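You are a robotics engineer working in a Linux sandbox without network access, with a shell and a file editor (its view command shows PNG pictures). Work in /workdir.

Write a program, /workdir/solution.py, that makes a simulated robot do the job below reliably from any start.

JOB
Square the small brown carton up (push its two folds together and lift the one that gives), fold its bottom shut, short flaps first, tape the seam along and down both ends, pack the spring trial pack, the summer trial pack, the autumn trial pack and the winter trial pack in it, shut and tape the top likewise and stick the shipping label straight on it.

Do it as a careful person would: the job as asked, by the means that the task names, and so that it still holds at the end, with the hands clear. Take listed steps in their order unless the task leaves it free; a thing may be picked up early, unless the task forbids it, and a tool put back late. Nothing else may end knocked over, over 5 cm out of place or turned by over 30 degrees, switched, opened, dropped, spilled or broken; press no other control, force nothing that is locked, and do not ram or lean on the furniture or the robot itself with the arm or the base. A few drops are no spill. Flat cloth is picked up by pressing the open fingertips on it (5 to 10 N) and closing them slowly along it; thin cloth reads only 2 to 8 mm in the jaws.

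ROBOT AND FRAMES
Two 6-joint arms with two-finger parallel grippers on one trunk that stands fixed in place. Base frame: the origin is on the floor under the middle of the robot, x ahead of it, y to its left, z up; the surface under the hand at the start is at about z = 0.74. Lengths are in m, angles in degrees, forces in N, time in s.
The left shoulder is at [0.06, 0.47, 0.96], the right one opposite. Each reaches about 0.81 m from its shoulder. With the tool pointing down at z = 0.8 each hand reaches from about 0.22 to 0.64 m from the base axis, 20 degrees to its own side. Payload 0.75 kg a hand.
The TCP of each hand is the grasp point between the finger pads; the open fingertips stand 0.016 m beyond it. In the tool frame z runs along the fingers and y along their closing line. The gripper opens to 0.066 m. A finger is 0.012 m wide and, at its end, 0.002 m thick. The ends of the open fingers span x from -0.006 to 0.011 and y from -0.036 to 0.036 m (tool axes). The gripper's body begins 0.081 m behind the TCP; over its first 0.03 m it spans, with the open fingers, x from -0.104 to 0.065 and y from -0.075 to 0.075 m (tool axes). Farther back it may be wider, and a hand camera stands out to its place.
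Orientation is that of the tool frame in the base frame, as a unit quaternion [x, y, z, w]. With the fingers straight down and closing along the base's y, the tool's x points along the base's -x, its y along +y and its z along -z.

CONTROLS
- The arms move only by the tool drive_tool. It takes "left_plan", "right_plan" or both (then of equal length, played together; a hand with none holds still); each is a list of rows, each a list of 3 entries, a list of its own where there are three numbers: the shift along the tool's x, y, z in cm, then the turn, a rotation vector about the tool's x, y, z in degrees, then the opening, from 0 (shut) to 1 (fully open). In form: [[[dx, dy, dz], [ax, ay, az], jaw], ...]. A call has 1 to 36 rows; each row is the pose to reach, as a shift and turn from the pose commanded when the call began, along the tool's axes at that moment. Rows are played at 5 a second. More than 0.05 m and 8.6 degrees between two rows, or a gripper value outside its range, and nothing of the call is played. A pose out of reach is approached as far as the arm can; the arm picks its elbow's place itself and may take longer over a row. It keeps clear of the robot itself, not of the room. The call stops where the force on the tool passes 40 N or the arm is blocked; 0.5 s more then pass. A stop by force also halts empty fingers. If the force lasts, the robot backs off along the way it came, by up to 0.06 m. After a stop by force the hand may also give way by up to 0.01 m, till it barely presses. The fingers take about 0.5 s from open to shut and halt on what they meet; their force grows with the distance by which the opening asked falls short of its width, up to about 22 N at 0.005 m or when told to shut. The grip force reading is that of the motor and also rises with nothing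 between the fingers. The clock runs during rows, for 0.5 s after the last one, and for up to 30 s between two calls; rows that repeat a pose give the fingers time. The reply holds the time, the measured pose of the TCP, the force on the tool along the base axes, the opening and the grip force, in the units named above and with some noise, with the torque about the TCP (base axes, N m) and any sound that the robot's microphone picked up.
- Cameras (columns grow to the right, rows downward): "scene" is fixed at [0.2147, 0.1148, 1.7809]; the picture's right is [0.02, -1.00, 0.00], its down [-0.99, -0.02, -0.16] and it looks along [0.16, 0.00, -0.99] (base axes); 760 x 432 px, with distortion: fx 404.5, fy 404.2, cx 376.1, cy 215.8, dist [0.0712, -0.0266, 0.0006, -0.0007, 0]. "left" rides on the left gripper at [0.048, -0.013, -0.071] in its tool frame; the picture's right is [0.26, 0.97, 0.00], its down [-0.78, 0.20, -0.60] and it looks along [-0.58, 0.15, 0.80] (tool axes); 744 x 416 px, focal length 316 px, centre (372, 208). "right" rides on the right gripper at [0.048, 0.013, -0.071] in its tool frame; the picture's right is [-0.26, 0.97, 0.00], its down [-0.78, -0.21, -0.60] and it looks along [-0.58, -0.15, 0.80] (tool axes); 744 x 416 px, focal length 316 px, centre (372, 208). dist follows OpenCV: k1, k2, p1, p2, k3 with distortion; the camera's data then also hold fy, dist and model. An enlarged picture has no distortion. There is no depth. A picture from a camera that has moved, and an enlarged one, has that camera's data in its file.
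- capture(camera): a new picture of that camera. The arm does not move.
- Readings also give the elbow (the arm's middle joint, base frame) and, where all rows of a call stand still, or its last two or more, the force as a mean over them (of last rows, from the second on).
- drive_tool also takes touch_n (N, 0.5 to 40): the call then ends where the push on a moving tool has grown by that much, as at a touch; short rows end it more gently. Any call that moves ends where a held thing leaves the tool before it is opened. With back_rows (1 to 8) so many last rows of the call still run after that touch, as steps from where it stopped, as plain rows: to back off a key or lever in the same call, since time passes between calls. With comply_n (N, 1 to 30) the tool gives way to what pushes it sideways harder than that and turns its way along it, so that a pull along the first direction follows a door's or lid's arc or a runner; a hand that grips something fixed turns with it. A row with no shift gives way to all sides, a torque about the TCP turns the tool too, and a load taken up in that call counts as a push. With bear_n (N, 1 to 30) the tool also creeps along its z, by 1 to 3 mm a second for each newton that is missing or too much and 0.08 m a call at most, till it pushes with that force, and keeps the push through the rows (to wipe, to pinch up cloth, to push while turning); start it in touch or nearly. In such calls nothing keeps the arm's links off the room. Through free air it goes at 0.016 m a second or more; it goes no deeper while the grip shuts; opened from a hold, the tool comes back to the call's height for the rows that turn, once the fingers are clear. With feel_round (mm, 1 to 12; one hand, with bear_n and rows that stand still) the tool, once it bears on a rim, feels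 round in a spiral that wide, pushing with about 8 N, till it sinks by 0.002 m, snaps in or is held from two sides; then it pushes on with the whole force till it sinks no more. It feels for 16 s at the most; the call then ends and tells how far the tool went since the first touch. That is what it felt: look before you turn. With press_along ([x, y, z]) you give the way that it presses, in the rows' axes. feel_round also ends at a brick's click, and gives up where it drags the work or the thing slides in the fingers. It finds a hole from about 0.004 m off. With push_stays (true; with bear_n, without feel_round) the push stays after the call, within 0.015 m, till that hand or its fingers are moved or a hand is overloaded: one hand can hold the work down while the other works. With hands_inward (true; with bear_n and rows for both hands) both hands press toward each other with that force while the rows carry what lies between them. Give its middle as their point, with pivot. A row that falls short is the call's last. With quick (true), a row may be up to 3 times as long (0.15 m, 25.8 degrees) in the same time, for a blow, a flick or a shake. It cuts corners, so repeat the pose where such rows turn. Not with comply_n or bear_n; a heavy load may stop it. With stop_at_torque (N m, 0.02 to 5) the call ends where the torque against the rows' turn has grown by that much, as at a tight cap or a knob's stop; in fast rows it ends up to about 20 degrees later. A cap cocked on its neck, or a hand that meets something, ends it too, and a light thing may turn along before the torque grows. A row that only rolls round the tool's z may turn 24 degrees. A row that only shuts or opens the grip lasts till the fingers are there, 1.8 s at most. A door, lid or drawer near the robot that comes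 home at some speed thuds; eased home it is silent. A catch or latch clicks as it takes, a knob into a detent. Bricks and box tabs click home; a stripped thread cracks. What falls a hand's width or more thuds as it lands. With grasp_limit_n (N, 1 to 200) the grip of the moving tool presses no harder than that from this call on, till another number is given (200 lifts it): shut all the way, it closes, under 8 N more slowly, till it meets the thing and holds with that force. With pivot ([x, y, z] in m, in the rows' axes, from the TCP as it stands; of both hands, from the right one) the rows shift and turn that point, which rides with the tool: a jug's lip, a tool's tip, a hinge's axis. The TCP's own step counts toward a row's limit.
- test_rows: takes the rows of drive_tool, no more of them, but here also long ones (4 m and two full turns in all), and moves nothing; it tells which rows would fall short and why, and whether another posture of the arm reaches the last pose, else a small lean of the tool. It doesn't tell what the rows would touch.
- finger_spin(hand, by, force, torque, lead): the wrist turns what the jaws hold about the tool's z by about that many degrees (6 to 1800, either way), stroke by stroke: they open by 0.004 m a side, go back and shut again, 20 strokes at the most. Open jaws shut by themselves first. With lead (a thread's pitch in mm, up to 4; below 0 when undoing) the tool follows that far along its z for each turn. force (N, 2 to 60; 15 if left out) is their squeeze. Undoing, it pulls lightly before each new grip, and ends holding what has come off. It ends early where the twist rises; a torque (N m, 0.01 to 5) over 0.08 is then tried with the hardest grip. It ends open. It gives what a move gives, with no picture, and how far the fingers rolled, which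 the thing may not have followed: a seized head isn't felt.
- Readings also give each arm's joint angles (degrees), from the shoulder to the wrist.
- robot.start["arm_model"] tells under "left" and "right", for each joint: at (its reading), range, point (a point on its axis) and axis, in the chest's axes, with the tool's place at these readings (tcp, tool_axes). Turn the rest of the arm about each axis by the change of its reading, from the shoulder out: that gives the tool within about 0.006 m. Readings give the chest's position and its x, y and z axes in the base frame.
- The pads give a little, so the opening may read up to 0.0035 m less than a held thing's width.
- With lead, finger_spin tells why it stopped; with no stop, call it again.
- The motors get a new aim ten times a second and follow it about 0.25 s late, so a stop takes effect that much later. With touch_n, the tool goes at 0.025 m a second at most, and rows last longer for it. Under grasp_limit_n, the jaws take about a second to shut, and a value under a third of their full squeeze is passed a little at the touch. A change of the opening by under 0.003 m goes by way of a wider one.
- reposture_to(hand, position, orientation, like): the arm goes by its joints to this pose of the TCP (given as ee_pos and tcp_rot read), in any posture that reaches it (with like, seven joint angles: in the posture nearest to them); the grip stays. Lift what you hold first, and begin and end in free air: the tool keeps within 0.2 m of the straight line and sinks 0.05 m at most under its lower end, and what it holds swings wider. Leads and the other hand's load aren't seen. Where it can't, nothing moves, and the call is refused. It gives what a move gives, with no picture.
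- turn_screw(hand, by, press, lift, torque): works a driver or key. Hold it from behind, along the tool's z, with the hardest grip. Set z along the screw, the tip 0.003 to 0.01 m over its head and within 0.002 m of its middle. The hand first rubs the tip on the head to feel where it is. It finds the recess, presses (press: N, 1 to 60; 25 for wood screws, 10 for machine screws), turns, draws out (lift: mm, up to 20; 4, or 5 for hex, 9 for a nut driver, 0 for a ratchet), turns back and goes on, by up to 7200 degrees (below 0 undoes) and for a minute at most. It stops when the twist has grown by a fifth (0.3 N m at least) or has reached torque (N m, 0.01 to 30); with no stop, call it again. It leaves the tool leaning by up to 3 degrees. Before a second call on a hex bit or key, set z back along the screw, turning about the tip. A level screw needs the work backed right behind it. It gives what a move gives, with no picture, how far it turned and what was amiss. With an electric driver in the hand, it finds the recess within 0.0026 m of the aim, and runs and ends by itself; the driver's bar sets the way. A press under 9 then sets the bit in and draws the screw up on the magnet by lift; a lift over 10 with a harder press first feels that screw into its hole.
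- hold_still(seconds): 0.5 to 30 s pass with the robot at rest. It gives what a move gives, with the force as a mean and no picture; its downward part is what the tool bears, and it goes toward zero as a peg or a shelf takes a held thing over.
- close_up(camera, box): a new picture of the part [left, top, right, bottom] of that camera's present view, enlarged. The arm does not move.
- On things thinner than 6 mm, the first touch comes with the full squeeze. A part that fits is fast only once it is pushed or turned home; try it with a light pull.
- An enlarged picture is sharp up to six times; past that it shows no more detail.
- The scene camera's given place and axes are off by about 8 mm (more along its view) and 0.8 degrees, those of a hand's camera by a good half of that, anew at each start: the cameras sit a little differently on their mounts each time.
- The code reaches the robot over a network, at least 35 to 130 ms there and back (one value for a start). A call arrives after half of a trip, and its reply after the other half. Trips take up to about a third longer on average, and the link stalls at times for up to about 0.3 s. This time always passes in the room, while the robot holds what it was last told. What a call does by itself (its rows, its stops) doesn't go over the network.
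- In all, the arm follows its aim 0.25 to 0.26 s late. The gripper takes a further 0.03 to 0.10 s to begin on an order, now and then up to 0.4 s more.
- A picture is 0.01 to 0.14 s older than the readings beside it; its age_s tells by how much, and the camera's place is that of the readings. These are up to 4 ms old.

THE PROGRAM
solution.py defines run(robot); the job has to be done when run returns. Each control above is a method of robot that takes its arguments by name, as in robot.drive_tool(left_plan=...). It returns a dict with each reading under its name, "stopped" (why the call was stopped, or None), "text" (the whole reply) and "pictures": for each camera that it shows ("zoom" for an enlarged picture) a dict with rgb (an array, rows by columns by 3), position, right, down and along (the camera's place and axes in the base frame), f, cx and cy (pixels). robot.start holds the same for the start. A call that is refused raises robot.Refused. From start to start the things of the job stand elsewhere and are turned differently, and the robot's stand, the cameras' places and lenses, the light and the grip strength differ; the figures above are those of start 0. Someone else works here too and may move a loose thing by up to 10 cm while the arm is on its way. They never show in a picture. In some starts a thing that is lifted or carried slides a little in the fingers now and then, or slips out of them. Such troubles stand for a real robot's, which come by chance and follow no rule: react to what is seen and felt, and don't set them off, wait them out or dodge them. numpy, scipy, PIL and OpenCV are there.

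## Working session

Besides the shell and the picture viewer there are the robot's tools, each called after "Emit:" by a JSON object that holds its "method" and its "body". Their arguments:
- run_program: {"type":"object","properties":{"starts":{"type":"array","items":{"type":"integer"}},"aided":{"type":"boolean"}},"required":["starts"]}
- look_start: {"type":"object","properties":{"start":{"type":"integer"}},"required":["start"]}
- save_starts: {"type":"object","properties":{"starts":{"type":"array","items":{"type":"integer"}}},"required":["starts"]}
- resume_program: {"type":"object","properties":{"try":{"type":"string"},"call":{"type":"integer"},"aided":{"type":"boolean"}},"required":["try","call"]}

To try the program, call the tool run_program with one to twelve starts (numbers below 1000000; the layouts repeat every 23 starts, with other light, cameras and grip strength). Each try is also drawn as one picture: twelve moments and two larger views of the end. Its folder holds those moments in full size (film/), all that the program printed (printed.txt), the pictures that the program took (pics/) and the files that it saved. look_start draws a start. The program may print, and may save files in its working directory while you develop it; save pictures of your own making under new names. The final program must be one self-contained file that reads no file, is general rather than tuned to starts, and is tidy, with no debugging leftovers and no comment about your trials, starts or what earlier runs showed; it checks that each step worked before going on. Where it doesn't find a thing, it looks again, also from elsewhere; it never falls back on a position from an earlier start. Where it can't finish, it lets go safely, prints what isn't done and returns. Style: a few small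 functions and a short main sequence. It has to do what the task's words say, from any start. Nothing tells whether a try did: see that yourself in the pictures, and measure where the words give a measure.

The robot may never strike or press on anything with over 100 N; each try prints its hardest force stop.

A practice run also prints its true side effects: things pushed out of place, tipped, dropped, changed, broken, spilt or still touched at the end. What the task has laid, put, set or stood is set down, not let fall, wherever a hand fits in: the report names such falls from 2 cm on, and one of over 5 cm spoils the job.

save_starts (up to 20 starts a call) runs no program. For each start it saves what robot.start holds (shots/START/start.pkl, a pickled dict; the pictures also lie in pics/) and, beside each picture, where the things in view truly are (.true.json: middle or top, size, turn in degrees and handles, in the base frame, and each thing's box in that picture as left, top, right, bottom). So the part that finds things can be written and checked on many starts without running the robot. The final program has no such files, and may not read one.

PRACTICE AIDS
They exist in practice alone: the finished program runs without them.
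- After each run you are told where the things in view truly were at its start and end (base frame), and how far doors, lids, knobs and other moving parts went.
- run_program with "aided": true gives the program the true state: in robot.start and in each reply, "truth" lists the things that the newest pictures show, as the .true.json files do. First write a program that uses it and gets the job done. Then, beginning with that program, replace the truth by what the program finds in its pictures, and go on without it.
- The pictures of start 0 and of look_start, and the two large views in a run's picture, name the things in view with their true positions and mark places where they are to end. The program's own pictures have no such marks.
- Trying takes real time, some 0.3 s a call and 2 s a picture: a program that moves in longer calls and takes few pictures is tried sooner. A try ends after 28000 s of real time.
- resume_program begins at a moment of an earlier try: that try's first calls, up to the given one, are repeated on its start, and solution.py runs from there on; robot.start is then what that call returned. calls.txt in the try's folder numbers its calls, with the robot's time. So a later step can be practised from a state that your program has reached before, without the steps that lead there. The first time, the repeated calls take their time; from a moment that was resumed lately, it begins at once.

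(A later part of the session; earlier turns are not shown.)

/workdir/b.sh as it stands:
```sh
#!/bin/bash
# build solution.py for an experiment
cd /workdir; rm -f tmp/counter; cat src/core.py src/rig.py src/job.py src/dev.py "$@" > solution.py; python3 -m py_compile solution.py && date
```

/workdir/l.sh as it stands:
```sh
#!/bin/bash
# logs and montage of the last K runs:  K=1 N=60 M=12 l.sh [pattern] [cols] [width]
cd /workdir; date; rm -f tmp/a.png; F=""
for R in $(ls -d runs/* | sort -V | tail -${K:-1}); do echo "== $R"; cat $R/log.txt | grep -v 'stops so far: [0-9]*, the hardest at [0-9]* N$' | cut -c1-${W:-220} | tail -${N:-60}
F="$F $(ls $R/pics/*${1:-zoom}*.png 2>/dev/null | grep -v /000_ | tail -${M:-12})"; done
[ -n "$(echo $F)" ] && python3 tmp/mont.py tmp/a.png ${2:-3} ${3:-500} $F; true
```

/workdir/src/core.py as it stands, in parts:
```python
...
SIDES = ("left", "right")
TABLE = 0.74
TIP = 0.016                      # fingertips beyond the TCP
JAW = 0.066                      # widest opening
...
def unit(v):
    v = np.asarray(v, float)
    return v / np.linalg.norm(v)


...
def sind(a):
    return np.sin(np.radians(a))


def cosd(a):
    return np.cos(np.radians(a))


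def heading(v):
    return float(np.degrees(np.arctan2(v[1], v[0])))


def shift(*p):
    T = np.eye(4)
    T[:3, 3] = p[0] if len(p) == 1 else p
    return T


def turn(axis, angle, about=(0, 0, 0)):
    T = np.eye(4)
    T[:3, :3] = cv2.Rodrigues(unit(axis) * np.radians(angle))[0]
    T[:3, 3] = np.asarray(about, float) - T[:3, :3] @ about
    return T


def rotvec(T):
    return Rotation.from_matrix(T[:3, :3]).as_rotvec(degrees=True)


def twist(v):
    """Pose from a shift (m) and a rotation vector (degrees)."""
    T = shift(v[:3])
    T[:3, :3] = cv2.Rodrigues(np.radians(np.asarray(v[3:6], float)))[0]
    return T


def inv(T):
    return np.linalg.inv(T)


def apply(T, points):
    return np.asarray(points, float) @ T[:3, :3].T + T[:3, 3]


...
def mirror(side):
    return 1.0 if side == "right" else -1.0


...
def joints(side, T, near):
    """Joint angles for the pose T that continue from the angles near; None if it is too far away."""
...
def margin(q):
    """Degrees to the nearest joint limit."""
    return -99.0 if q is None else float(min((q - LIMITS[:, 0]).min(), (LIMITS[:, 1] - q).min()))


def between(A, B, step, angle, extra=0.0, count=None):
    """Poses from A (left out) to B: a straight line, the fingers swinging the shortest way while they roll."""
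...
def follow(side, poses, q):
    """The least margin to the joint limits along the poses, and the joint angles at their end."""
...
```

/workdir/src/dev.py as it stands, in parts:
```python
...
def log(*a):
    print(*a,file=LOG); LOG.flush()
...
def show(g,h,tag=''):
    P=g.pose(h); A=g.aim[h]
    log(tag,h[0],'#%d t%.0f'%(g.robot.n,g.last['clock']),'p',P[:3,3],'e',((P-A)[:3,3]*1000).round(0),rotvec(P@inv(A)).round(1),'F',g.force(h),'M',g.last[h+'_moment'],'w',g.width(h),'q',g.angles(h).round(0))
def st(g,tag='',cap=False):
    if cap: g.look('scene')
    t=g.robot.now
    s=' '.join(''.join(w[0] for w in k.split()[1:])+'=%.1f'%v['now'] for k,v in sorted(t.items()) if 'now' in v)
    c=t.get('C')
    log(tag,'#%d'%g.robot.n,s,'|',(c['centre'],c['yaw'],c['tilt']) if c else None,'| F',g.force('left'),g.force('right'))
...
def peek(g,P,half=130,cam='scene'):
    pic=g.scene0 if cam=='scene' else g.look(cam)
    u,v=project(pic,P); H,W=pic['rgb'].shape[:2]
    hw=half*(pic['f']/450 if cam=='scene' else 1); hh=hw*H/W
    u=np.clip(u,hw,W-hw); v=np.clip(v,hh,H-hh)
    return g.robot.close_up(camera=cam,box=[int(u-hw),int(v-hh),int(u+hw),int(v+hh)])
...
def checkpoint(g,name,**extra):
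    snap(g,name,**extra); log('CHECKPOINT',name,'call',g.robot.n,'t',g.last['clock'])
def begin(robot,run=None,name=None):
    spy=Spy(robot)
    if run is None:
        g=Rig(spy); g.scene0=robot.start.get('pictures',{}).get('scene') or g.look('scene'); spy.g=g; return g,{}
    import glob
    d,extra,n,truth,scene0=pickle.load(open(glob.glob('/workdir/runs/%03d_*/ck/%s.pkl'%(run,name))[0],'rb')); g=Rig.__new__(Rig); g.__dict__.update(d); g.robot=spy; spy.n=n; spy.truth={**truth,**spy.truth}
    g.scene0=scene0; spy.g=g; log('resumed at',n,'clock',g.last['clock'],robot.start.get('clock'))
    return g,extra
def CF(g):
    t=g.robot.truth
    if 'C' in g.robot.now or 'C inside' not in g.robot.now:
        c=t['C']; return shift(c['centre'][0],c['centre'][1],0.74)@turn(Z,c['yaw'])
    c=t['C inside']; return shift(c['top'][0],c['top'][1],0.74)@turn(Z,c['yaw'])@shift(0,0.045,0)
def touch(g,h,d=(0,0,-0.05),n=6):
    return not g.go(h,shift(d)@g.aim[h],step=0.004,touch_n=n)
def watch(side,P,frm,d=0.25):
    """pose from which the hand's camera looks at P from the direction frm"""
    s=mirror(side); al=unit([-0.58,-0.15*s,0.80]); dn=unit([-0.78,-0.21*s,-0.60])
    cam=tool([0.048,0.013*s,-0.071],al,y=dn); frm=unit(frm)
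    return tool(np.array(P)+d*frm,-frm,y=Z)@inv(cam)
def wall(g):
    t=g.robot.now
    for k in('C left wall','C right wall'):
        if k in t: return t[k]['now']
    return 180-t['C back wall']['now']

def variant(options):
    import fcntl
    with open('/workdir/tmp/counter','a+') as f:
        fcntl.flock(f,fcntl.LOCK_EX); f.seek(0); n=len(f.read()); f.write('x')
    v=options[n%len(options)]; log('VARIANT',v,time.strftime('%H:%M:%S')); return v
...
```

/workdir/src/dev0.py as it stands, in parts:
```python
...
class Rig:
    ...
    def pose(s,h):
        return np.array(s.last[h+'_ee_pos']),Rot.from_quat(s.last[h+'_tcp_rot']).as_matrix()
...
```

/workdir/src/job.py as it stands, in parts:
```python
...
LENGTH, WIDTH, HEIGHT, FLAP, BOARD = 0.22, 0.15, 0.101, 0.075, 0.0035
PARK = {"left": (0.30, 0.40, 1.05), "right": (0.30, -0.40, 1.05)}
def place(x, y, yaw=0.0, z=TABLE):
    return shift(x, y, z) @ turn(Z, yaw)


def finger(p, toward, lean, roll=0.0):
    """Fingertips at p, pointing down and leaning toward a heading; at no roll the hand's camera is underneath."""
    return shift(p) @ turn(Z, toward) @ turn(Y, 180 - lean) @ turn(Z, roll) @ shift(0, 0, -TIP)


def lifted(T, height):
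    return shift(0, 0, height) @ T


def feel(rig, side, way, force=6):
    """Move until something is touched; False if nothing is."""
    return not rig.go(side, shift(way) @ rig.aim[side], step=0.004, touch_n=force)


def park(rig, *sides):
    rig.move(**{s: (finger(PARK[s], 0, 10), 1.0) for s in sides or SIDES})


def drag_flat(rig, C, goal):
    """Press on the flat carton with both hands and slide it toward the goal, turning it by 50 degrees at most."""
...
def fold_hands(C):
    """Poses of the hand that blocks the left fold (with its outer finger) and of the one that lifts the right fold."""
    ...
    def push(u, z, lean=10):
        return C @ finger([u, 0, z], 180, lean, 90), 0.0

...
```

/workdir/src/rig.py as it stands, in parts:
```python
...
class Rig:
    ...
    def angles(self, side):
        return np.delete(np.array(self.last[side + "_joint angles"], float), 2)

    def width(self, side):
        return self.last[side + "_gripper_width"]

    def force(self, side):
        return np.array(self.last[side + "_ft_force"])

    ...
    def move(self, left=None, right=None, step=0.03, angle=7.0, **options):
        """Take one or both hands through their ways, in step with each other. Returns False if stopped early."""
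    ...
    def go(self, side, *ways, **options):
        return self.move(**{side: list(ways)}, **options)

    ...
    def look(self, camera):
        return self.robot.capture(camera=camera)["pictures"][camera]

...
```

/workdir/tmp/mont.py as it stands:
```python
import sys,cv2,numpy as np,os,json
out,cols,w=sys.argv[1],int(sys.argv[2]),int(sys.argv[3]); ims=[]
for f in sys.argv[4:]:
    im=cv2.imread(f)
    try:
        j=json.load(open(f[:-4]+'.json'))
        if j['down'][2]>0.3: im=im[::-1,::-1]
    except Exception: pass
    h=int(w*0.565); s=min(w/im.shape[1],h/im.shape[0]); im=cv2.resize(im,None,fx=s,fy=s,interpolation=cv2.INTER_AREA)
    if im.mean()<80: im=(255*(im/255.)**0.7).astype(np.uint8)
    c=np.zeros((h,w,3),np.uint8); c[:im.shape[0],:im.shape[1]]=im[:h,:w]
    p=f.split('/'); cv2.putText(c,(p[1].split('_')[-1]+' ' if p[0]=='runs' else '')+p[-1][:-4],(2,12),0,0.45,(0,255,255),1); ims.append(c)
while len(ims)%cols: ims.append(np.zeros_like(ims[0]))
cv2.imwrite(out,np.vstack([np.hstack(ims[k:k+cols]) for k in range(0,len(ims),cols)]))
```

```bash
cd /workdir; python3 - <<'E'
s=open('src/job.py').read()
s+='''

def settle(rig, side, T, tolerance=0.002):
    """Bring the measured pose to T by aiming off; returns the offset of the aim, to be kept for moves nearby."""
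    for _ in range(4):
        error = T[:3, 3] - rig.pose(side)[:3, 3]
        twisted = rotvec(T @ inv(rig.pose(side)))
        if np.linalg.norm(error) < tolerance and np.linalg.norm(twisted) < 2.5:
            break
        A = twist([0, 0, 0, *(0.7 * twisted)]) @ rig.aim[side]
        A[:3, 3] = rig.aim[side][:3, 3] + 0.9 * error
        rig.go(side, A)


def strain(side, T):
    """How hard a pose is for the arm: zero in the middle of its range, 100 or more out of reach."""
    q = joints(side, T, np.array([0, 0, 90, 0, 60, 0.0]))
    return 100.0 if margin(q) < 0 else max(0, 45 - q[2]) + max(0, 25 - margin(q)) + max(0, 20 - abs(q[4])) + 0.03 * abs(q[5])


# ------------------------------------------------------------------- packs

PACK = np.array([0.052, 0.09, 0.04])


def outline(P, size, n=5):
    """Points all over the footprint of a thing."""
    grid = np.linspace(-0.5, 0.5, n)
    return apply(P, [[a * size[0], b * size[1], 0] for a in grid for b in grid])


def gap(P, size, points):
    """Least distance on the table from the points to the footprint of a thing."""
    return np.linalg.norm(np.maximum(np.abs(apply(inv(P), points)[:, :2]) - np.array(size[:2]) / 2, 0), axis=1).min()


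def pack_grip(P):
    """The easiest pose of the left hand, relative to the pack, that takes it across its width."""
    grips = [(abs(lean) * 0.4 + abs(tilt) * 1.2, shift(0, 0, 0.03) @ turn(Z, way) @ turn(X, tilt) @ turn(Y, 180 - lean))
             for way in (90, -90) for lean in range(-30, 41, 10) for tilt in (0, -7, 7, -14, 14)]
    return min(grips, key=lambda g: g[0] + strain("left", P @ g[1]) + strain("left", lifted(P @ g[1], 0.06)))[1]


def take_pack(rig, P):
    grip = pack_grip(P)
    rig.go("left", (lifted(P @ grip, 0.10), 1.0), lifted(P @ grip, 0.04))
    settle(rig, "left", lifted(P @ grip, 0.04))
    rig.go("left", lifted(rig.aim["left"], -0.04), step=0.012)
    rig.go("left", 0.0)
    if not 0.044 < rig.width("left") < 0.058:
        return None
    rig.go("left", lifted(rig.aim["left"], 0.09), step=0.02)
    return grip


def set_pack(rig, T):
    rig.go("left", lifted(T, 0.09), lifted(T, 0.02))
    settle(rig, "left", lifted(T, 0.02), 0.004)
    feel(rig, "left", -0.035 * Z)
    rig.go("left", 1.0)
    rig.go("left", lifted(rig.aim["left"], 0.09), step=0.02)


def free_spot(others, grip):
    """A place on the left of the table with room for the fingers, clear of the other things."""
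    points = np.vstack([outline(P, size) for P, size in others])
    spots = [place(x, y, yaw) for x in np.arange(0.27, 0.62, 0.02) for y in np.arange(0.23, 0.46, 0.02) for yaw in range(-180, 180, 30)]
    room = [min(gap(P, PACK + [0.03, 0, 0], points), 0.49 - outline(P, PACK, 2)[:, 1].max(), outline(P, PACK, 2)[:, 1].min() - 0.17, 0.035) for P in spots]
    best = np.argsort(room)[::-1][:150]
    return spots[max(best, key=lambda k: 1000 * room[k] - strain("left", spots[k] @ grip))]
'''
open('src/job.py','w').write(s)
E
cat >> src/dev.py <<'E'
NAMES=('spring','summer','autumn','winter')
def TP(g,name):
    t=g.robot.truth[name]; return place(t['centre'][0],t['centre'][1],t['yaw'])
def clear_packs(g):
    for n in NAMES:
        g.look('scene') if n=='spring' else None
        P=TP(g,n+' trial pack'); o=outline(P,PACK,2)
        if o[:,1].min()<0.18 and o[:,0].min()<0.55:
            grip=take_pack(g,P); show(g,'left',n)
            if grip is None: log('MISSED',n); g.go('left',1.0); g.go('left',lifted(g.aim['left'],0.1)); continue
            S=free_spot([(TP(g,m+' trial pack'),PACK) for m in NAMES if m!=n]+[(TP(g,'label feeder'),[0.12,0.20])],grip)
            set_pack(g,S@grip); g.look('scene'); g.robot.truth[n+' trial pack']={'centre':S[:3,3],'yaw':heading(S[:3,0])}; log(n,'to',S[:2,3],heading(S[:3,0]),g.robot.now.get(n+' trial pack',{}).get('centre'))
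E
cat > tmp/e1.py <<'E'
C0=place(0.40,-0.06,-90)
def square(g,mode):
    C=CF(g); push=fold_hands(C)[1]
    def block(u,z,jaw=1.0,lean=30): return C@finger([u,0,z],0,lean,-90)@shift(0,-jaw*JAW/2,0),jaw
    g.move([block(-0.13,0.10),block(-0.13,0.03)],[push(0.28,0.10),push(0.28,0.03)])
    for h in SIDES: touch(g,h)
    zl=g.aim['left'][2,3]-block(0,0)[0][2,3]+0.003; zr=g.aim['right'][2,3]-push(0,0)[0][2,3]+0.003; log('z',zl,zr)
    g.move(block(-0.11+0.022,zl),push(0.26-0.034,zr),step=0.008); st(g,'push')
    def arc(a,e,t,low):
        P=np.array([0.11+0.15*cosd(a),0.15*sind(a)]); d=unit(P+[0.11,0]); P=P-e*d
        return push(P[0],P[1]-low+zr,t)
    def say(a): log(a,wall(g),g.force('left'),g.force('right'),CF(g)[:2,3])
    for a,el,e,t,w,ll in ((10,.022,.034,10,1,30),(20,.022,.034,10,0.7,30),(30,.02,.03,10,0.3,30),(45,.015,.025,10,0,33),(60,.012,.02,5,0,38),(72,.01,.016,0,0,42)):
        g.move(block(-0.11+el,zl,w,ll),arc(a,e,t,0.012*min(1,a/30)),step=0.008,angle=4); say(a)
    peek(g,apply(C,[0.0,0,0.05]),150)
    if mode=='wedge':
        g.move(block(-0.11+.008,zl,0,42),arc(85,0.01,-12,0.022),step=0.008,angle=4); say(85); peek(g,apply(C,[0.0,0,0.05]),150)
        g.move([block(-0.15,zl+0.01,0,42),block(-0.24,0.1,0)],None,step=0.012); say('gone')
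        for a,t in ((100,-20),(115,-20),(132,-20)):
            g.move(None,arc(a,0.005,t,0.022),step=0.008,angle=4); peek(g,apply(C,[0.0,0,0.05]),150); say(a)
        g.move(None,[arc(110,0,-15,0.01),arc(90,-0.005,-5,0),arc(70,-0.02,10,0),push(0.2,0.22)],step=0.012)
    else:
        g.move([block(-0.115,zl,0,42)],[arc(50,0,10,0.012),arc(25,-0.01,10,0.012),push(0.30,0.06),push(0.30,0.15)],step=0.012); say('rest')
        def jaws(a,down,e=0.0):
            b=0.033; return C@finger([0.11+0.15*cosd(a)-b/np.tan(np.radians(max(a,60)))-e,0,0.15*sind(a)-b-down],180,30,90)@shift(0,0.033,0),1.0
        g.move(block(-0.11+0.008,zl,0,42),[jaws(30,-0.05,-0.04),jaws(30,0,-0.04),jaws(30,0,0.008)],step=0.012); say('caught'); peek(g,apply(C,[0.0,0,0.05]),150)
        for a,d in ((45,0.0),(60,0.003),(75,0.008),(85,0.016)):
            g.move(None,jaws(a,d,0.012),step=0.008); say(a)
        peek(g,apply(C,[0.0,0,0.05]),150)
        g.move([block(-0.15,zl+0.01,0,42),block(-0.24,0.1,0)],None,step=0.012); say('gone')
        for a in (100,115,132):
            g.move(None,jaws(a,0.016,0.008),step=0.008); say(a)
        peek(g,apply(C,[0.0,0,0.05]),150)
        g.move(None,[jaws(110,0.008),jaws(90,0),jaws(75,-0.02,-0.02),jaws(75,-0.08,-0.04)],step=0.012)
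    peek(g,apply(C,[0.0,0,0.05]),150); say('released')
    park(g); st(g,'later',cap=True); checkpoint(g,'square')
def run(robot):
    g,_=begin(robot); v=variant(['wedge','jaws'])
    park(g); clear_packs(g); park(g); g.look('scene')
    drag_flat(g,CF(g),C0); park(g); st(g,'dragged',cap=True); checkpoint(g,'dragged')
    square(g,v)
E
python3 - <<'E'
exec(open('/workdir/src/core.py').read()); exec(open('/workdir/src/job.py').read())
np.set_printoptions(precision=3,suppress=True)
print(finger([0,0,0],180,30,90)@shift(0,0.033,0)@shift(0,0,TIP), finger([0,0,0],0,30,-90)@shift(0,-0.033,0)@shift(0,0,TIP))
import time; t=time.time(); P=place(0.62,0.15,173); g=pack_grip(P); print(P@g,strain('left',P@g),time.time()-t)
print(free_spot([(place(0.38,0.3,144),PACK),(place(0.48,0.3,175),PACK),(place(0.6,0.29,-90),[0.12,0.2])],g),time.time()-t)
E
```

```text
[[-0.    -0.866 -0.5   -0.029]
 [-1.     0.     0.     0.   ]
 [-0.     0.5   -0.866  0.016]
 [ 0.     0.     0.     1.   ]] [[-0.    -0.866  0.5    0.029]
 [-1.     0.     0.    -0.   ]
 [-0.    -0.5   -0.866  0.016]
 [ 0.     0.     0.     1.   ]]
[[ 0.197  0.963  0.184  0.62 ]
 [ 0.923 -0.118 -0.367  0.15 ]
 [-0.332  0.242 -0.912  0.77 ]
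 [ 0.     0.     0.     1.   ]] 19.87117980839816 0.028141260147094727
[[-0.866 -0.5    0.     0.27 ]
 [ 0.5   -0.866  0.     0.39 ]
 [ 0.     0.     1.     0.74 ]
 [ 0.     0.     0.     1.   ]] 0.47652244567871094
```

```bash
cd /workdir; sed -i 's/jaws(30,-0.05,-0.04),jaws(30,0,-0.04),jaws(30,0,0.008)/jaws(22,-0.05,-0.04),jaws(22,0,-0.04),jaws(22,0,0.008),jaws(32,0,0.012)/' tmp/e1.py; ./b.sh tmp/e1.py
```

```text
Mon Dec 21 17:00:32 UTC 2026
```

Emit:
{"method": "run_program", "body": {"starts": [11,8], "aided": true}}

```text
start 11: the program ran to its end; ended at 90 s after 52 calls; force stops 0; side effects: none; picture: runs/024_start11/film.png
truly, at the start (base frame, m): small brown carton middle [0.387, -0.12, 0.742], turned -88.0 degrees; spring trial pack middle [0.31, 0.357, 0.76], turned -109.0 degrees; small brown carton inside top [0.343, -0.122, 0.818], turned -88.0 degrees; summer trial pack middle [0.29, 0.193, 0.76], turned 73.0 degrees; autumn trial pack middle [0.442, 0.344, 0.76], turned 149.0 degrees; winter trial pack middle [0.438, 0.142, 0.76], turned 128.0 degrees; shipping label middle [0.575, 0.172, 0.815], turned -97.0 degrees; small brown carton left wall middle [0.386, -0.085, 0.748], turned to 2.0 degrees (shut 90.0, open 0.0); small brown carton left bottom flap middle [0.301, -0.088, 0.748], turned to 0.0 degrees (shut 90.0, open 0.0); small brown carton front bottom flap middle [0.298, -0.123, 0.742], turned to 0.0 degrees (shut 90.0, open 0.0); small brown carton left top flap middle [0.471, -0.083, 0.748], turned to 0.0 degrees (shut 90.0, open 0.0); small brown carton front top flap middle [0.476, -0.118, 0.742], turned to 0.0 degrees (shut 90.0, open 0.0); small brown carton back wall middle [0.392, -0.27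, 0.751], turned to 178.0 degrees (shut 90.0, open 0.0); small brown carton back bottom flap middle [0.303, -0.273, 0.751], turned to 0.0 degrees (shut 90.0, open 0.0); small brown carton back top flap middle [0.48, -0.267, 0.751], turned to 0.0 degrees (shut 90.0, open 0.0); label feeder middle [0.601, 0.168, 0.777], turned -97.0 degrees
truly, at the end (base frame, m): small brown carton middle [0.408, -0.07, 0.742], turned -92.0 degrees; spring trial pack middle [0.31, 0.357, 0.76], turned -109.0 degrees; summer trial pack middle [0.571, 0.409, 0.76], turned 91.0 degrees; autumn trial pack middle [0.442, 0.344, 0.76], turned 149.0 degrees; winter trial pack middle [0.496, 0.115, 0.76], turned 107.0 degrees; shipping label middle [0.575, 0.172, 0.815], turned -97.0 degrees; small brown carton right bottom flap middle [0.318, -0.194, 0.817], turned to -0.0 degrees (shut 90.0, open 0.0); small brown carton right wall middle [0.403, -0.197, 0.817], turned to 78.1 degrees (shut 90.0, open 0.0); red tape gun middle [0.418, -0.505, 0.769], turned 16.0 degrees; small brown carton back bottom flap middle [0.318, -0.098, 0.892], turned to 0.0 degrees (shut 90.0, open 0.0); small brown carton back wall middle [0.407, -0.101, 0.892], turned to 101.9 degrees (shut 90.0, open 0.0); small brown carton right top flap middle [0.488, -0.201, 0.817], turned to -0.0 degrees (shut 90.0, open 0.0); small brown carton back top flap middle [0.495, -0.104, 0.892], turned to 0.0 degrees (shut 90.0, open 0.0); small brown carton left bottom flap middle [0.326, 0.029, 0.817], turned to 0.0 degrees (shut 90.0, open 0.0)
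truly, parts that move: small brown carton left wall turns from 90 (shut) to 0 (open) degrees: 2 at the start, 2 to 135 on the way, 78.1 at the end; small brown carton left bottom flap turns from 90 (shut) to 0 (open) degrees: 0 at the start, 0 to 0 on the way, 0 at the end; small brown carton front bottom flap turns from 90 (shut) to 0 (open) degrees: 0 at the start, 0 to 0.7 on the way, 0.7 at the end; small brown carton left top flap turns from 90 (shut) to 0 (open) degrees: 0 at the start, 0 to 0.1 on the way, 0.1 at the end; small brown carton front top flap turns from 90 (shut) to 0 (open) degrees: 0 at the start, 0 to 0.1 on the way, 0.1 at the end; small brown carton back wall turns from 90 (shut) to 0 (open) degrees: 178 at the start, 45 to 178 on the way, 101.9 at the end; small brown carton back bottom flap turns from 90 (shut) to 0 (open) degrees: 0 at the start, 0 to 0 on the way, 0 at the end; small brown carton back top flap turns from 90 (shut) to 0 (open) degrees: 0 at the start, 0 to 0 on the way, 0 at the end

start 8: the program ran to its end; ended at 104 s after 59 calls; force stops 0; side effects: none; picture: runs/024_start8/film.png
truly, at the start (base frame, m): spring trial pack middle [0.454, 0.326, 0.76], turned 140.0 degrees; small brown carton inside top [0.362, -0.111, 0.818], turned -81.0 degrees; summer trial pack middle [0.339, 0.374, 0.76], turned -25.0 degrees; autumn trial pack middle [0.433, 0.16, 0.76], turned 52.0 degrees; winter trial pack middle [0.583, 0.166, 0.76], turned 120.0 degrees; shipping label middle [0.575, 0.329, 0.815], turned -117.0 degrees; small brown carton left bottom flap middle [0.316, -0.083, 0.748], turned to 0.0 degrees (shut 90.0, open 0.0); label feeder middle [0.599, 0.317, 0.777], turned -117.0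 degrees; small brown carton front bottom flap middle [0.318, -0.118, 0.742], turned to 0.0 degrees (shut 90.0, open 0.0); small brown carton left wall middle [0.4, -0.069, 0.748], turned to 2.0 degrees (shut 90.0, open 0.0); small brown carton left top flap middle [0.484, -0.055, 0.748], turned to 0.0 degrees (shut 90.0, open 0.0); small brown carton back bottom flap middle [0.342, -0.266, 0.751], turned to 0.0 degrees (shut 90.0, open 0.0); small brown carton front top flap middle [0.493, -0.089, 0.742], turned to 0.0 degrees (shut 90.0, open 0.0); small brown carton back wall middle [0.43, -0.252, 0.751], turned to 178.0 degrees (shut 90.0, open 0.0); small brown carton back top flap middle [0.518, -0.237, 0.751], turned to 0.0 degrees (shut 90.0, open 0.0)
truly, at the end (base frame, m): small brown carton middle [0.424, -0.057, 0.742], turned -87.0 degrees; spring trial pack middle [0.454, 0.326, 0.76], turned 140.0 degrees; small brown carton inside top [0.38, -0.06, 0.818], turned -87.0 degrees; summer trial pack middle [0.339, 0.374, 0.76], turned -25.0 degrees; autumn trial pack middle [0.307, 0.249, 0.76], turned 59.0 degrees; winter trial pack middle [0.6, 0.145, 0.76], turned 118.0 degrees; shipping label middle [0.575, 0.329, 0.815], turned -117.0 degrees; small brown carton back bottom flap middle [0.345, -0.212, 0.753], turned to 0.0 degrees (shut 90.0, open 0.0); small brown carton right wall middle [0.436, -0.242, 0.745], turned to 2.7 degrees (shut 90.0, open 0.0); small brown carton back wall middle [0.434, -0.207, 0.753], turned to 177.3 degrees (shut 90.0, open 0.0); label feeder middle [0.599, 0.317, 0.777], turned -117.0 degrees; red tape gun middle [0.602, -0.421, 0.769], turned -4.0 degrees; small brown carton back top flap middle [0.522, -0.202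, 0.753], turned to 0.1 degrees (shut 90.0, open 0.0)
truly, parts that move: small brown carton left bottom flap turns from 90 (shut) to 0 (open) degrees: 0 at the start, 0 to 0 on the way, 0 at the end; small brown carton front bottom flap turns from 90 (shut) to 0 (open) degrees: 0 at the start, 0 to 0.1 on the way, 0.1 at the end; small brown carton left wall turns from 90 (shut) to 0 (open) degrees: 2 at the start, 2 to 19.6 on the way, 2.7 at the end; small brown carton left top flap turns from 90 (shut) to 0 (open) degrees: 0 at the start, 0 to 0 on the way, 0 at the end; small brown carton back bottom flap turns from 90 (shut) to 0 (open) degrees: 0 at the start, 0 to 0 on the way, 0 at the end; small brown carton front top flap turns from 90 (shut) to 0 (open) degrees: 0 at the start, 0 to 0.1 on the way, 0.1 at the end; small brown carton back wall turns from 90 (shut) to 0 (open) degrees: 178 at the start, 160.4 to 178 on the way, 177.3 at the end; small brown carton back top flap turns from 90 (shut) to 0 (open) degrees: 0 at the start, 0 to 0.1 on the way, 0.1 at the end
```

```bash
cd /workdir; K=2 ./l.sh
```

```text
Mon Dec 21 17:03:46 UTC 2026
== runs/024_start8
VARIANT jaws 17:01:08
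autumn l #7 t12 p [0.4282 0.1642 0.8381] e [ -3.   4. -17.] [ 1.7  1.2 -0.1] F [ 0.3 -0.1 -4.9] M [-0.12, -0.08, 0.01] w 0.0523 q [40. 35. 82. -0. 66.  2.]
autumn to [0.31 0.25] 59.99999999999999 [0.307, 0.249, 0.76]
winter l #20 t29 p [0.5958 0.1673 0.7965] e [11.  3. 20.] [-0.6 -2.   0.4] F [-1.6  2.  13.3] M [0.06, 0.11, -0.08] w 0.0 q [30. 51. 62. -3. 47. 64.]
MISSED winter
dragged #31 bbf=0.0 btf=0.0 bw=178.0 | None | F [ 1.2  0.  -0.4] [ 0.  -0.9 -2.8]
CHECKPOINT dragged call 31 t 51.3
z 0.007038461538461546 0.004153846153846172
push #35 bbf=0.0 btf=0.0 bw=177.3 fbf=0.1 ftf=0.0 lbf=0.0 ltf=0.0 lw=2.7 | None | F [-11.1  26.7  13. ] [ -3.3 -22.5   2.3]
10 6.0 [-8.4 23.  11.1] [  1.2 -17.7  -3.2] [ 0.4139 -0.0676]
20 13.9 [ 1.8 14.3 12.9] [ -0.4 -20.    0.2] [ 0.42   -0.0694]
30 19.6 [ 5.5 10.4  8.5] [  0.9 -19.4  -2.7] [ 0.423  -0.0692]
45 18.3 [ 3.2 11.7 11.1] [ -0.9 -21.3   0.1] [ 0.421  -0.0524]
  #40 drive_tool: stopped in row 4 (right hand): the arm was blocked (hand on something outside); the comman | 
60 2.3 [-2.9  1.2  0.4] [2.4 0.3 0.8] [ 0.4259 -0.0596]
72 2.3 [ 1.3 -2.   0. ] [-4.5 -4.1  0.5] [ 0.4259 -0.0596]
rest 2.7 [ 2.7 -3.3 -2.7] [ 0.1  0.9 -3.2] [ 0.424 -0.057]
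caught 2.7 [-1.3  2.1  1.3] [ 0.1  0.4 -4.1] [ 0.424 -0.057]
45 2.7 [-1.7  2.5  0.7] [-0.6 -0.1 -3.9] [ 0.424 -0.057]
60 2.7 [-0.9  1.   1.1] [-0.4 -0.4 -3.7] [ 0.424 -0.057]
75 2.7 [-1.6  1.2  0.1] [-2.4 -0.9 -1.5] [ 0.424 -0.057]
85 2.7 [-0.7  0.2  0.6] [-4.  -2.4  1.1] [ 0.424 -0.057]
gone 2.7 [ 4.4 -2.2 -1.5] [-3.7 -2.2  0.2] [ 0.424 -0.057]
100 2.7 [ 3.2 -2.8 -2.4] [-4.3 -1.9  1.5] [ 0.424 -0.057]
115 2.7 [ 2.9 -2.5 -2.8] [-4.4 -2.5  1.5] [ 0.424 -0.057]
132 2.7 [ 3.3 -1.9 -1.9] [-3.3 -4.5  1.9] [ 0.424 -0.057]
released 2.7 [ 3.1 -2.9 -2.5] [-0.1 -0.5 -2.5] [ 0.424 -0.057]
later #59 bbf=0.0 btf=0.1 bw=177.3 | ([0.424, -0.057, 0.742], -87.0, 0) | F [ 0.6  0.9 -2.1] [2.8 1.1 1.8]
CHECKPOINT square call 59 t 103.8
== runs/024_start11
VARIANT wedge 17:01:07
summer l #7 t12 p [0.2846 0.199  0.8479] e [-2.  5. -9.] [1.3 0.6 0.3] F [ 0.1  0.9 -4.5] M [-0.09, -0.02, 0.03] w 0.0522 q [ 50.  13. 116.  -0.  52.  34.]
summer to [0.57 0.41] 90.0 [0.571, 0.409, 0.76]
winter l #17 t27 p [0.4386 0.1428 0.769 ] e [ 2. -1.  6.] [-0.1 -0.4 -0. ] F [0.6 0.2 1. ] M [0.03, 0.03, 0.0] w 0.0 q [41. 44. 80.  0. 56. 79.]
MISSED winter
dragged #28 bbf=0.0 btf=0.0 bw=178.0 fbf=0.1 | ([0.393, -0.083, 0.742], -88.0, 0) | F [ 1.1 -0.4 -0.5] [ 1.1  0.5 -2.6]
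CHECKPOINT dragged call 28 t 50.4
z 0.004153846153846172 0.003192307692307714
push #32 bbf=0.0 btf=0.0 bw=178.0 fbf=0.1 ftf=0.1 lbf=0.0 ltf=0.0 lw=2.0 | ([0.414, -0.081, 0.742], -91.0, 0) | F [-9.6 26.8 12.6] [ -4.3 -23.2   2.5]
10 5.7 [-8.8 24.3 11.2] [  2.2 -20.6  -2.8] [ 0.414 -0.081]
20 13.3 [ 1.7 16.7 12.8] [ -0.5 -21.8   0. ] [ 0.419 -0.082]
30 21.3 [7.1 9.2 7.3] [ -1.  -20.2   1.3] [ 0.424 -0.08 ]
45 36.4 [ 6.8 10.3  7.8] [ -2.3 -20.2   7.8] [ 0.424 -0.077]
60 53.9 [8.2 8.9 5.8] [ -2.4 -16.7  16. ] [ 0.424 -0.077]
72 70.3 [5.  9.  3.3] [-0.9 -9.7 14.4] [ 0.423 -0.077]
85 84.3 [6.  7.4 3.6] [ 1.4 -7.3 19.8] [ 0.422 -0.077]
gone 85.1 [ 3.4 -2.7 -2.9] [ 1.9 -6.  19.1] [ 0.419 -0.077]
100 102.2 [ 2.9 -1.9 -2.7] [-1.6 -4.1  7.2] [ 0.416 -0.069]
115 120.6 [ 4.4 -1.6 -3.1] [-3.9 -5.7  1.5] [ 0.413 -0.074]
132 135.0 [ 3.3 -2.  -0.8] [-5.5 -9.7  5.8] [ 0.41  -0.066]
released 78.1 [ 3.8 -2.4 -2.2] [ 0.4  0.8 -3.1] [ 0.408 -0.07 ]
later #52 bbf=0.0 btf=0.0 bw=101.9 lbf=0.0 rbf=-0.0 rtf=-0.0 rw=78.1 | ([0.408, -0.07, 0.742], -92.0, 0) | F [ 0.5 -0.5 -1.8] [2.5 2.2 0.5]
CHECKPOINT square call 52 t 89.6
```

View /workdir/tmp/a.png

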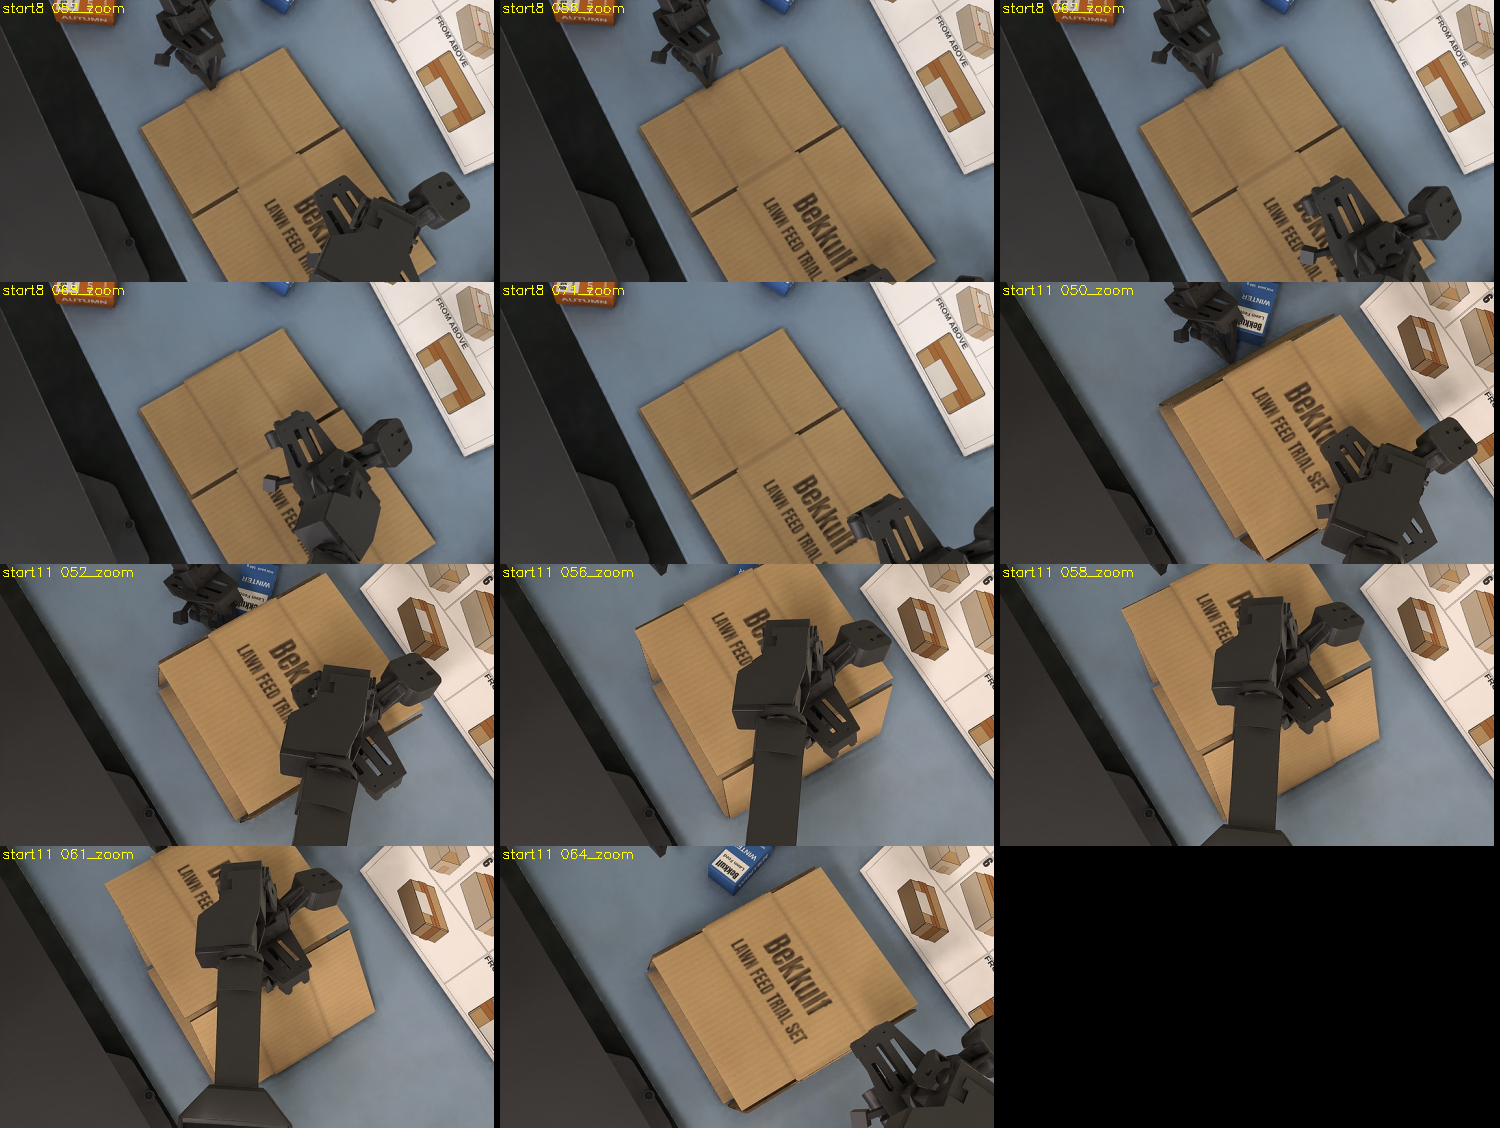

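```bash
cd /workdir; cat >> src/job.py <<'E'


def pinch(B, side, swing, inset):
    """Pose of a hand with its fingertips on the middle of the end wall of the box B, the wrist swung round the long axis."""
    s = mirror(side)
    return B @ turn(X, -swing) @ finger([s * (LENGTH / 2 + BOARD - inset), 0, 0], 90 + 90 * s, 50)


def tumble(rig, B, goal):
    """Hold the box by its end walls and turn it by a quarter, the near side up; B and goal are at its middle."""
    rig.move(**{s: [(lifted(pinch(B, s, -45, -0.05), 0.10), 0.6), pinch(B, s, -45, -0.04), pinch(B, s, -45, -0.005)] for s in SIDES})
    rig.move(**{s: pinch(B, s, -45, 0.02) for s in SIDES}, step=0.008)
    high = [shift(0, 0, TABLE + 0.18 - T[2, 3]) @ T for T in between(B, goal, 1, 1, count=6)]
    ways = [(shift(0, 0, TABLE + 0.15 - B[2, 3]) @ B, -45)] + list(zip(high, np.linspace(-30, 45, 6))) + [(lifted(goal, 0.02), 45)]
    rig.move(**{s: [pinch(T, s, swing, 0.02) for T, swing in ways] for s in SIDES}, step=0.015, angle=5)
    rig.move(**{s: pinch(goal, s, 45, 0.02) for s in SIDES}, step=0.005)
    rig.move(**{s: [pinch(goal, s, 45, -0.01), pinch(goal, s, 45, -0.05)] for s in SIDES}, step=0.01)
    rig.move(**{s: lifted(pinch(goal, s, 20, -0.07), 0.12) for s in SIDES})
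E
cat >> src/dev.py <<'E'
def dump(g,*keys):
    for k,v in sorted(g.robot.now.items()):
        if k.startswith(keys or 'C'): log('   ',k,{a:b for a,b in v.items() if a not in('name','box','moves','shut_open','handles','size')})
def stroke(g,side,ways,q=None):
    A=g.aim[side]; q=g.angles(side); w=99
    for B in ways:
        m,q=follow(side,between(A,B,0.02,5),q); w=min(w,m); A=B
    return w,q
E
cat > tmp/e1.py <<'E'
def run(robot):
    g,_=begin(robot,24,'square') if 0 else begin2(robot,'024_start11','square')
    g.look('scene'); C=CF(g); push=fold_hands(C)[1]
    def arc(a,e,t,low):
        P=np.array([0.11+0.15*cosd(a),0.15*sind(a)]); d=unit(P+[0.11,0]); P=P-e*d
        return push(P[0],P[1]-low+0.003,t)
    def say(a): g.look('scene'); log(a,wall(g),g.force('right'),CF(g)[:2,3])
    for dwell in (10,):
        g.move(None,[push(0.14,0.22,-20),push(0.14,0.16,-20)]); 
        g.move(None,[arc(a,0.005,-20,0.022) for a in (85,100,115,132)],step=0.008,angle=4); say(132)
        g.robot.hold_still(seconds=dwell); say('dwell')
        g.move(None,[arc(110,0,-15,0.01),arc(90,-0.005,-5,0),arc(70,-0.02,10,0),push(0.2,0.22)],step=0.012); say('released')
    park(g); g.look('scene'); C=CF(g); th=wall(g)
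    B=C@shift(0.075*cosd(th),0,0.076); goal=place(0.37,-0.06,-90,TABLE+0.1255)
    tumble(g,B,goal); park(g); st(g,'tumbled',cap=True); dump(g); peek(g,goal[:3,3],150); checkpoint(g,'up')
    g.go('left',watch('left',goal[:3,3],[-0.4,0.7,0.5],0.36)); g.look('left')
E
python3 - <<'E'
s=open('/workdir/src/dev.py').read()
s=s.replace("glob.glob('/workdir/runs/%03d_*/ck/%s.pkl'%(run,name))[0]","glob.glob('/workdir/runs/%s*/ck/%s.pkl'%(run if isinstance(run,str) else '%03d_'%run,name))[0]")
open('/workdir/src/dev.py','w').write(s)
E
sed -i "s/begin(robot,24,'square') if 0 else begin2/begin/" tmp/e1.py
cat > tmp/t.py <<'E'
exec(open('/workdir/src/core.py').read()); exec(open('/workdir/src/job.py').read())
np.set_printoptions(precision=3,suppress=True)
for s in SIDES:
  q=np.array([0,0,90,0,60,0.]); A=finger(PARK[s],0,10)
  for B,sw in ((place(0.41,-0.08,-90,0.816),-45),(place(0.39,-0.07,-90,0.92),0),(place(0.37,-0.06,-90,0.865),45)):
    T=pinch(B,s,sw,0.02); m,q=follow(s,between(A,T,0.02,5),q); A=T; print(s,T[:3,3],T[:3,2],round(m),q.round(0))
E
python3 tmp/t.py; ./b.sh tmp/e1.py
```

```text
left [0.403 0.026 0.823] [ 0.455 -0.766 -0.455] -47 [  49.   36.  112.  162.   31. -222.]
left [0.39  0.036 0.93 ] [ 0.    -0.766 -0.643] -36 [ 40.  24.  97.  63.  41. -93.]
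left [0.377 0.046 0.872] [-0.455 -0.766 -0.455] 27 [ 34.  43.  83.  69.  72. -70.]
right [ 0.403 -0.186  0.823] [ 0.455  0.766 -0.455] -45 [  27.   27.  135.  141.   48. -220.]
right [ 0.39  -0.176  0.93 ] [ 0.     0.766 -0.643] -35 [  23.   12.  115.   65.   51. -110.]
right [ 0.377 -0.166  0.872] [-0.455  0.766 -0.455] 35 [ 20.  35.  99.  63.  78. -81.]
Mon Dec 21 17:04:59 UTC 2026
```

```bash
cd /workdir; python3 - <<'E'
s=open('src/job.py').read()
s=s.replace("s, -45,","s, -15,").replace("@ B, -45)","@ B, -15)").replace("np.linspace(-30, 45, 6)","np.linspace(0, 75, 6)").replace("0.02), 45)","0.02), 75)").replace("s, 45,","s, 75,").replace("s, 20, -0.07","s, 40, -0.07")
open('src/job.py','w').write(s)
E
sed -i 's/,-45),/,-15),/; s/0.92),0)/0.92),30)/; s/0.865),45)/0.865),75)/' tmp/t.py; python3 tmp/t.py; ./b.sh tmp/e1.py
```

```text
left [0.407 0.026 0.826] [ 0.166 -0.766 -0.621] 34 [  43.   36.  101.   96.   27. -139.]
left [0.395 0.036 0.929] [-0.321 -0.766 -0.557] 35 [ 35.  35.  82.  63.  66. -70.]
left [0.38  0.046 0.868] [-0.621 -0.766 -0.166] 15 [ 31.  55.  72.  78.  90. -49.]
right [ 0.407 -0.186  0.826] [ 0.166  0.766 -0.621] 18 [  23.   25.  123.   95.   40. -157.]
right [ 0.395 -0.176  0.929] [-0.321  0.766 -0.557] 27 [ 19.  24. 101.  60.  74. -84.]
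right [ 0.38  -0.166  0.868] [-0.621  0.766 -0.166] 22 [ 19.  48.  89.  69.  97. -61.]
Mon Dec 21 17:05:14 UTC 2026
```

Emit:
{"method": "resume_program", "body": {"try": "024_start11", "call": 52, "aided": true}}

```text
start 11: the program ran to its end; ended at 142 s after 21 calls; force stops 0; side effects: none; picture: runs/025_start11/film.png
truly, at the start (base frame, m): small brown carton middle [0.387, -0.12, 0.742], turned -88.0 degrees; spring trial pack middle [0.31, 0.357, 0.76], turned -109.0 degrees; small brown carton inside top [0.343, -0.122, 0.818], turned -88.0 degrees; summer trial pack middle [0.29, 0.193, 0.76], turned 73.0 degrees; autumn trial pack middle [0.442, 0.344, 0.76], turned 149.0 degrees; winter trial pack middle [0.438, 0.142, 0.76], turned 128.0 degrees; shipping label middle [0.575, 0.172, 0.815], turned -97.0 degrees; small brown carton left wall middle [0.386, -0.085, 0.748], turned to 2.0 degrees (shut 90.0, open 0.0); small brown carton left bottom flap middle [0.301, -0.088, 0.748], turned to 0.0 degrees (shut 90.0, open 0.0); small brown carton front bottom flap middle [0.298, -0.123, 0.742], turned to 0.0 degrees (shut 90.0, open 0.0); small brown carton left top flap middle [0.471, -0.083, 0.748], turned to 0.0 degrees (shut 90.0, open 0.0); small brown carton front top flap middle [0.476, -0.118, 0.742], turned to 0.0 degrees (shut 90.0, open 0.0); small brown carton back wall middle [0.392, -0.27, 0.751], turned to 178.0 degrees (shut 90.0, open 0.0); small brown carton back bottom flap middle [0.303, -0.273, 0.751], turned to 0.0 degrees (shut 90.0, open 0.0); small brown carton back top flap middle [0.48, -0.267, 0.751], turned to 0.0 degrees (shut 90.0, open 0.0); label feeder middle [0.601, 0.168, 0.777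], turned -97.0 degrees
truly, at the end (base frame, m): small brown carton middle [0.355, 0.008, 0.742], turned -82.0 degrees; spring trial pack middle [0.31, 0.357, 0.76], turned -109.0 degrees; small brown carton inside top [0.311, 0.002, 0.818], turned -82.0 degrees; summer trial pack middle [0.571, 0.409, 0.76], turned 91.0 degrees; autumn trial pack middle [0.442, 0.344, 0.76], turned 149.0 degrees; winter trial pack middle [0.497, 0.164, 0.76], turned 61.0 degrees; shipping label middle [0.575, 0.172, 0.815], turned -97.0 degrees; small brown carton left bottom flap middle [0.262, 0.061, 0.804], turned to 0.1 degrees (shut 90.0, open 0.0); small brown carton left wall middle [0.346, 0.073, 0.804], turned to 52.1 degrees (shut 90.0, open 0.0); small brown carton left top flap middle [0.43, 0.086, 0.804], turned to -0.8 degrees (shut 90.0, open 0.0); small brown carton back bottom flap middle [0.28, -0.095, 0.863], turned to 1.0 degrees (shut 90.0, open 0.0); small brown carton back wall middle [0.368, -0.083, 0.864], turned to 127.9 degrees (shut 90.0, open 0.0); small brown carton front bottom flap middle [0.267, -0.004, 0.742], turned to 0.5 degrees (shut 90.0, open 0.0); small brown carton back top flap middle [0.456, -0.07, 0.863], turned to 1.2 degrees (shut 90.0, open 0.0); red tape gun middle [0.418, -0.505, 0.769], turned 16.0 degrees; small brown carton front top flap middle [0.443, 0.021, 0.742], turned to 0.4 degrees (shut 90.0, open 0.0)
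truly, parts that move: small brown carton left wall turns from 90 (shut) to 0 (open) degrees: 2 at the start, 2 to 135 on the way, 52.1 at the end; small brown carton left bottom flap turns from 90 (shut) to 0 (open) degrees: 0 at the start, 0 to 0.1 on the way, 0.1 at the end; small brown carton front bottom flap turns from 90 (shut) to 0 (open) degrees: 0 at the start, 0 to 0.9 on the way, 0.5 at the end; small brown carton left top flap turns from 90 (shut) to 0 (open) degrees: 0 at the start, -5.7 to 0.3 on the way, -0.8 at the end; small brown carton front top flap turns from 90 (shut) to 0 (open) degrees: 0 at the start, 0 to 8.5 on the way, 0.4 at the end; small brown carton back wall turns from 90 (shut) to 0 (open) degrees: 178 at the start, 45 to 178 on the way, 127.9 at the end; small brown carton back bottom flap turns from 90 (shut) to 0 (open) degrees: 0 at the start, 0 to 2.3 on the way, 1 at the end; small brown carton back top flap turns from 90 (shut) to 0 (open) degrees: 0 at the start, 0 to 1.2 on the way, 1.2 at the end
```

```bash
cd /workdir; ./l.sh '[mt].png' 2 740
```

```text
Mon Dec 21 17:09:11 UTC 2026
== runs/025_start11
resumed at 52 clock 89.6 89.9
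132 135.0 [ -6.4 -11.   17. ] [ 0.416 -0.084]
dwell 135.0 [ -6.4 -11.   17. ] [ 0.417 -0.083]
released 76.7 [ 1.3  0.6 -1.8] [ 0.404 -0.105]
tumbled #70 bbf=1.0 btf=1.2 bw=127.9 lbf=0.1 lw=52.1 rbf=-0.0 rtf=-0.9 rw=52.1 | ([0.355, 0.008, 0.742], -82.0, 0) | F [ 4.  -1.1  1.9] [2.5 0.9 0. ]
    C {'centre': [0.355, 0.008, 0.742], 'yaw': -82.0, 'tilt': 0, 'foot_top_z': [0.74, 0.743]}
    C back bottom flap {'centre': [0.28, -0.095, 0.863], 'axis': [0.14, -0.99, 0.0], 'pivot': [0.318, -0.09, 0.864], 'now': 1.0}
    C back top flap {'centre': [0.456, -0.07, 0.863], 'axis': [-0.14, 0.99, 0.0], 'pivot': [0.418, -0.076, 0.864], 'now': 1.2}
    C back wall {'centre': [0.368, -0.083, 0.864], 'axis': [-0.99, -0.14, 0.0], 'pivot': [0.384, -0.192, 0.862], 'now': 127.9}
    C inside {'top': [0.311, 0.002, 0.818], 'yaw': -82.0}
    C left bottom flap {'centre': [0.262, 0.061, 0.804], 'axis': [0.09, -0.61, 0.79], 'pivot': [0.3, 0.067, 0.804], 'now': 0.1}
    C left wall {'centre': [0.346, 0.073, 0.804], 'axis': [-0.99, -0.14, 0.0], 'pivot': [0.353, 0.026, 0.862], 'now': 52.1}
    C right bottom flap {'centre': [0.293, -0.159, 0.802], 'axis': [-0.09, 0.61, -0.79], 'pivot': [0.331, -0.154, 0.802], 'now': -0.0}
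    C right top flap {'centre': [0.462, -0.136, 0.801], 'axis': [0.09, -0.61, 0.79], 'pivot': [0.424, -0.141, 0.802], 'now': -0.9}
    C right wall {'centre': [0.377, -0.148, 0.802], 'axis': [-0.99, -0.14, 0.0], 'pivot': [0.371, -0.101, 0.743], 'now': 52.1}
CHECKPOINT up call 71 t 138.4
```

View /workdir/tmp/a.png

```text
The path /workdir/tmp/a.png does not exist. Please provide a valid path.
```

```bash
cd /workdir; ls runs/025_start11 runs/025_start11/*/ | head -80; cat runs/025_start11/calls.txt | tail -22 | cut -c1-200
```

```text
runs/025_start11:
calls.txt
ck
film
film.png
log.txt
pics
printed.txt
solution.py

runs/025_start11/ck/:
52.pkl
53.pkl
54.pkl
55.pkl
56.pkl
57.pkl
58.pkl
59.pkl
60.pkl
61.pkl
62.pkl
63.pkl
64.pkl
65.pkl
66.pkl
67.pkl
68.pkl
69.pkl
70.pkl
71.pkl
72.pkl
up.pkl

runs/025_start11/film/:
00_0s.png
01_12s.png
02_30s.png
03_45s.png
04_64s.png
05_76s.png
06_90s.png
07_98s.png
08_108s.png
09_116s.png
10_138s.png
11_142s.png

runs/025_start11/pics/:
067_scene.json
067_scene.png
068_scene.json
068_scene.png
072_scene.json
072_scene.png
075_scene.json
075_scene.png
077_scene.json
077_scene.png
079_scene.json
079_scene.png
090_scene.json
090_scene.png
091_zoom.json
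091_zoom.png
093_left.json
093_left.png
52 89.9 s capture
53 90.0 s capture
54 92.8 s drive_tool
55 97.6 s drive_tool
56 97.7 s capture
57 108.3 s hold_still
58 108.3 s capture
59 113.8 s drive_tool
60 113.8 s capture
61 115.8 s drive_tool
62 115.9 s capture
63 121.0 s drive_tool
64 122.4 s drive_tool
65 129.4 s drive_tool
66 131.0 s drive_tool
67 133.2 s drive_tool
68 135.0 s drive_tool
69 138.4 s drive_tool
70 138.5 s capture
71 138.6 s close_up
72 141.4 s drive_tool
73 141.5 s capture
```

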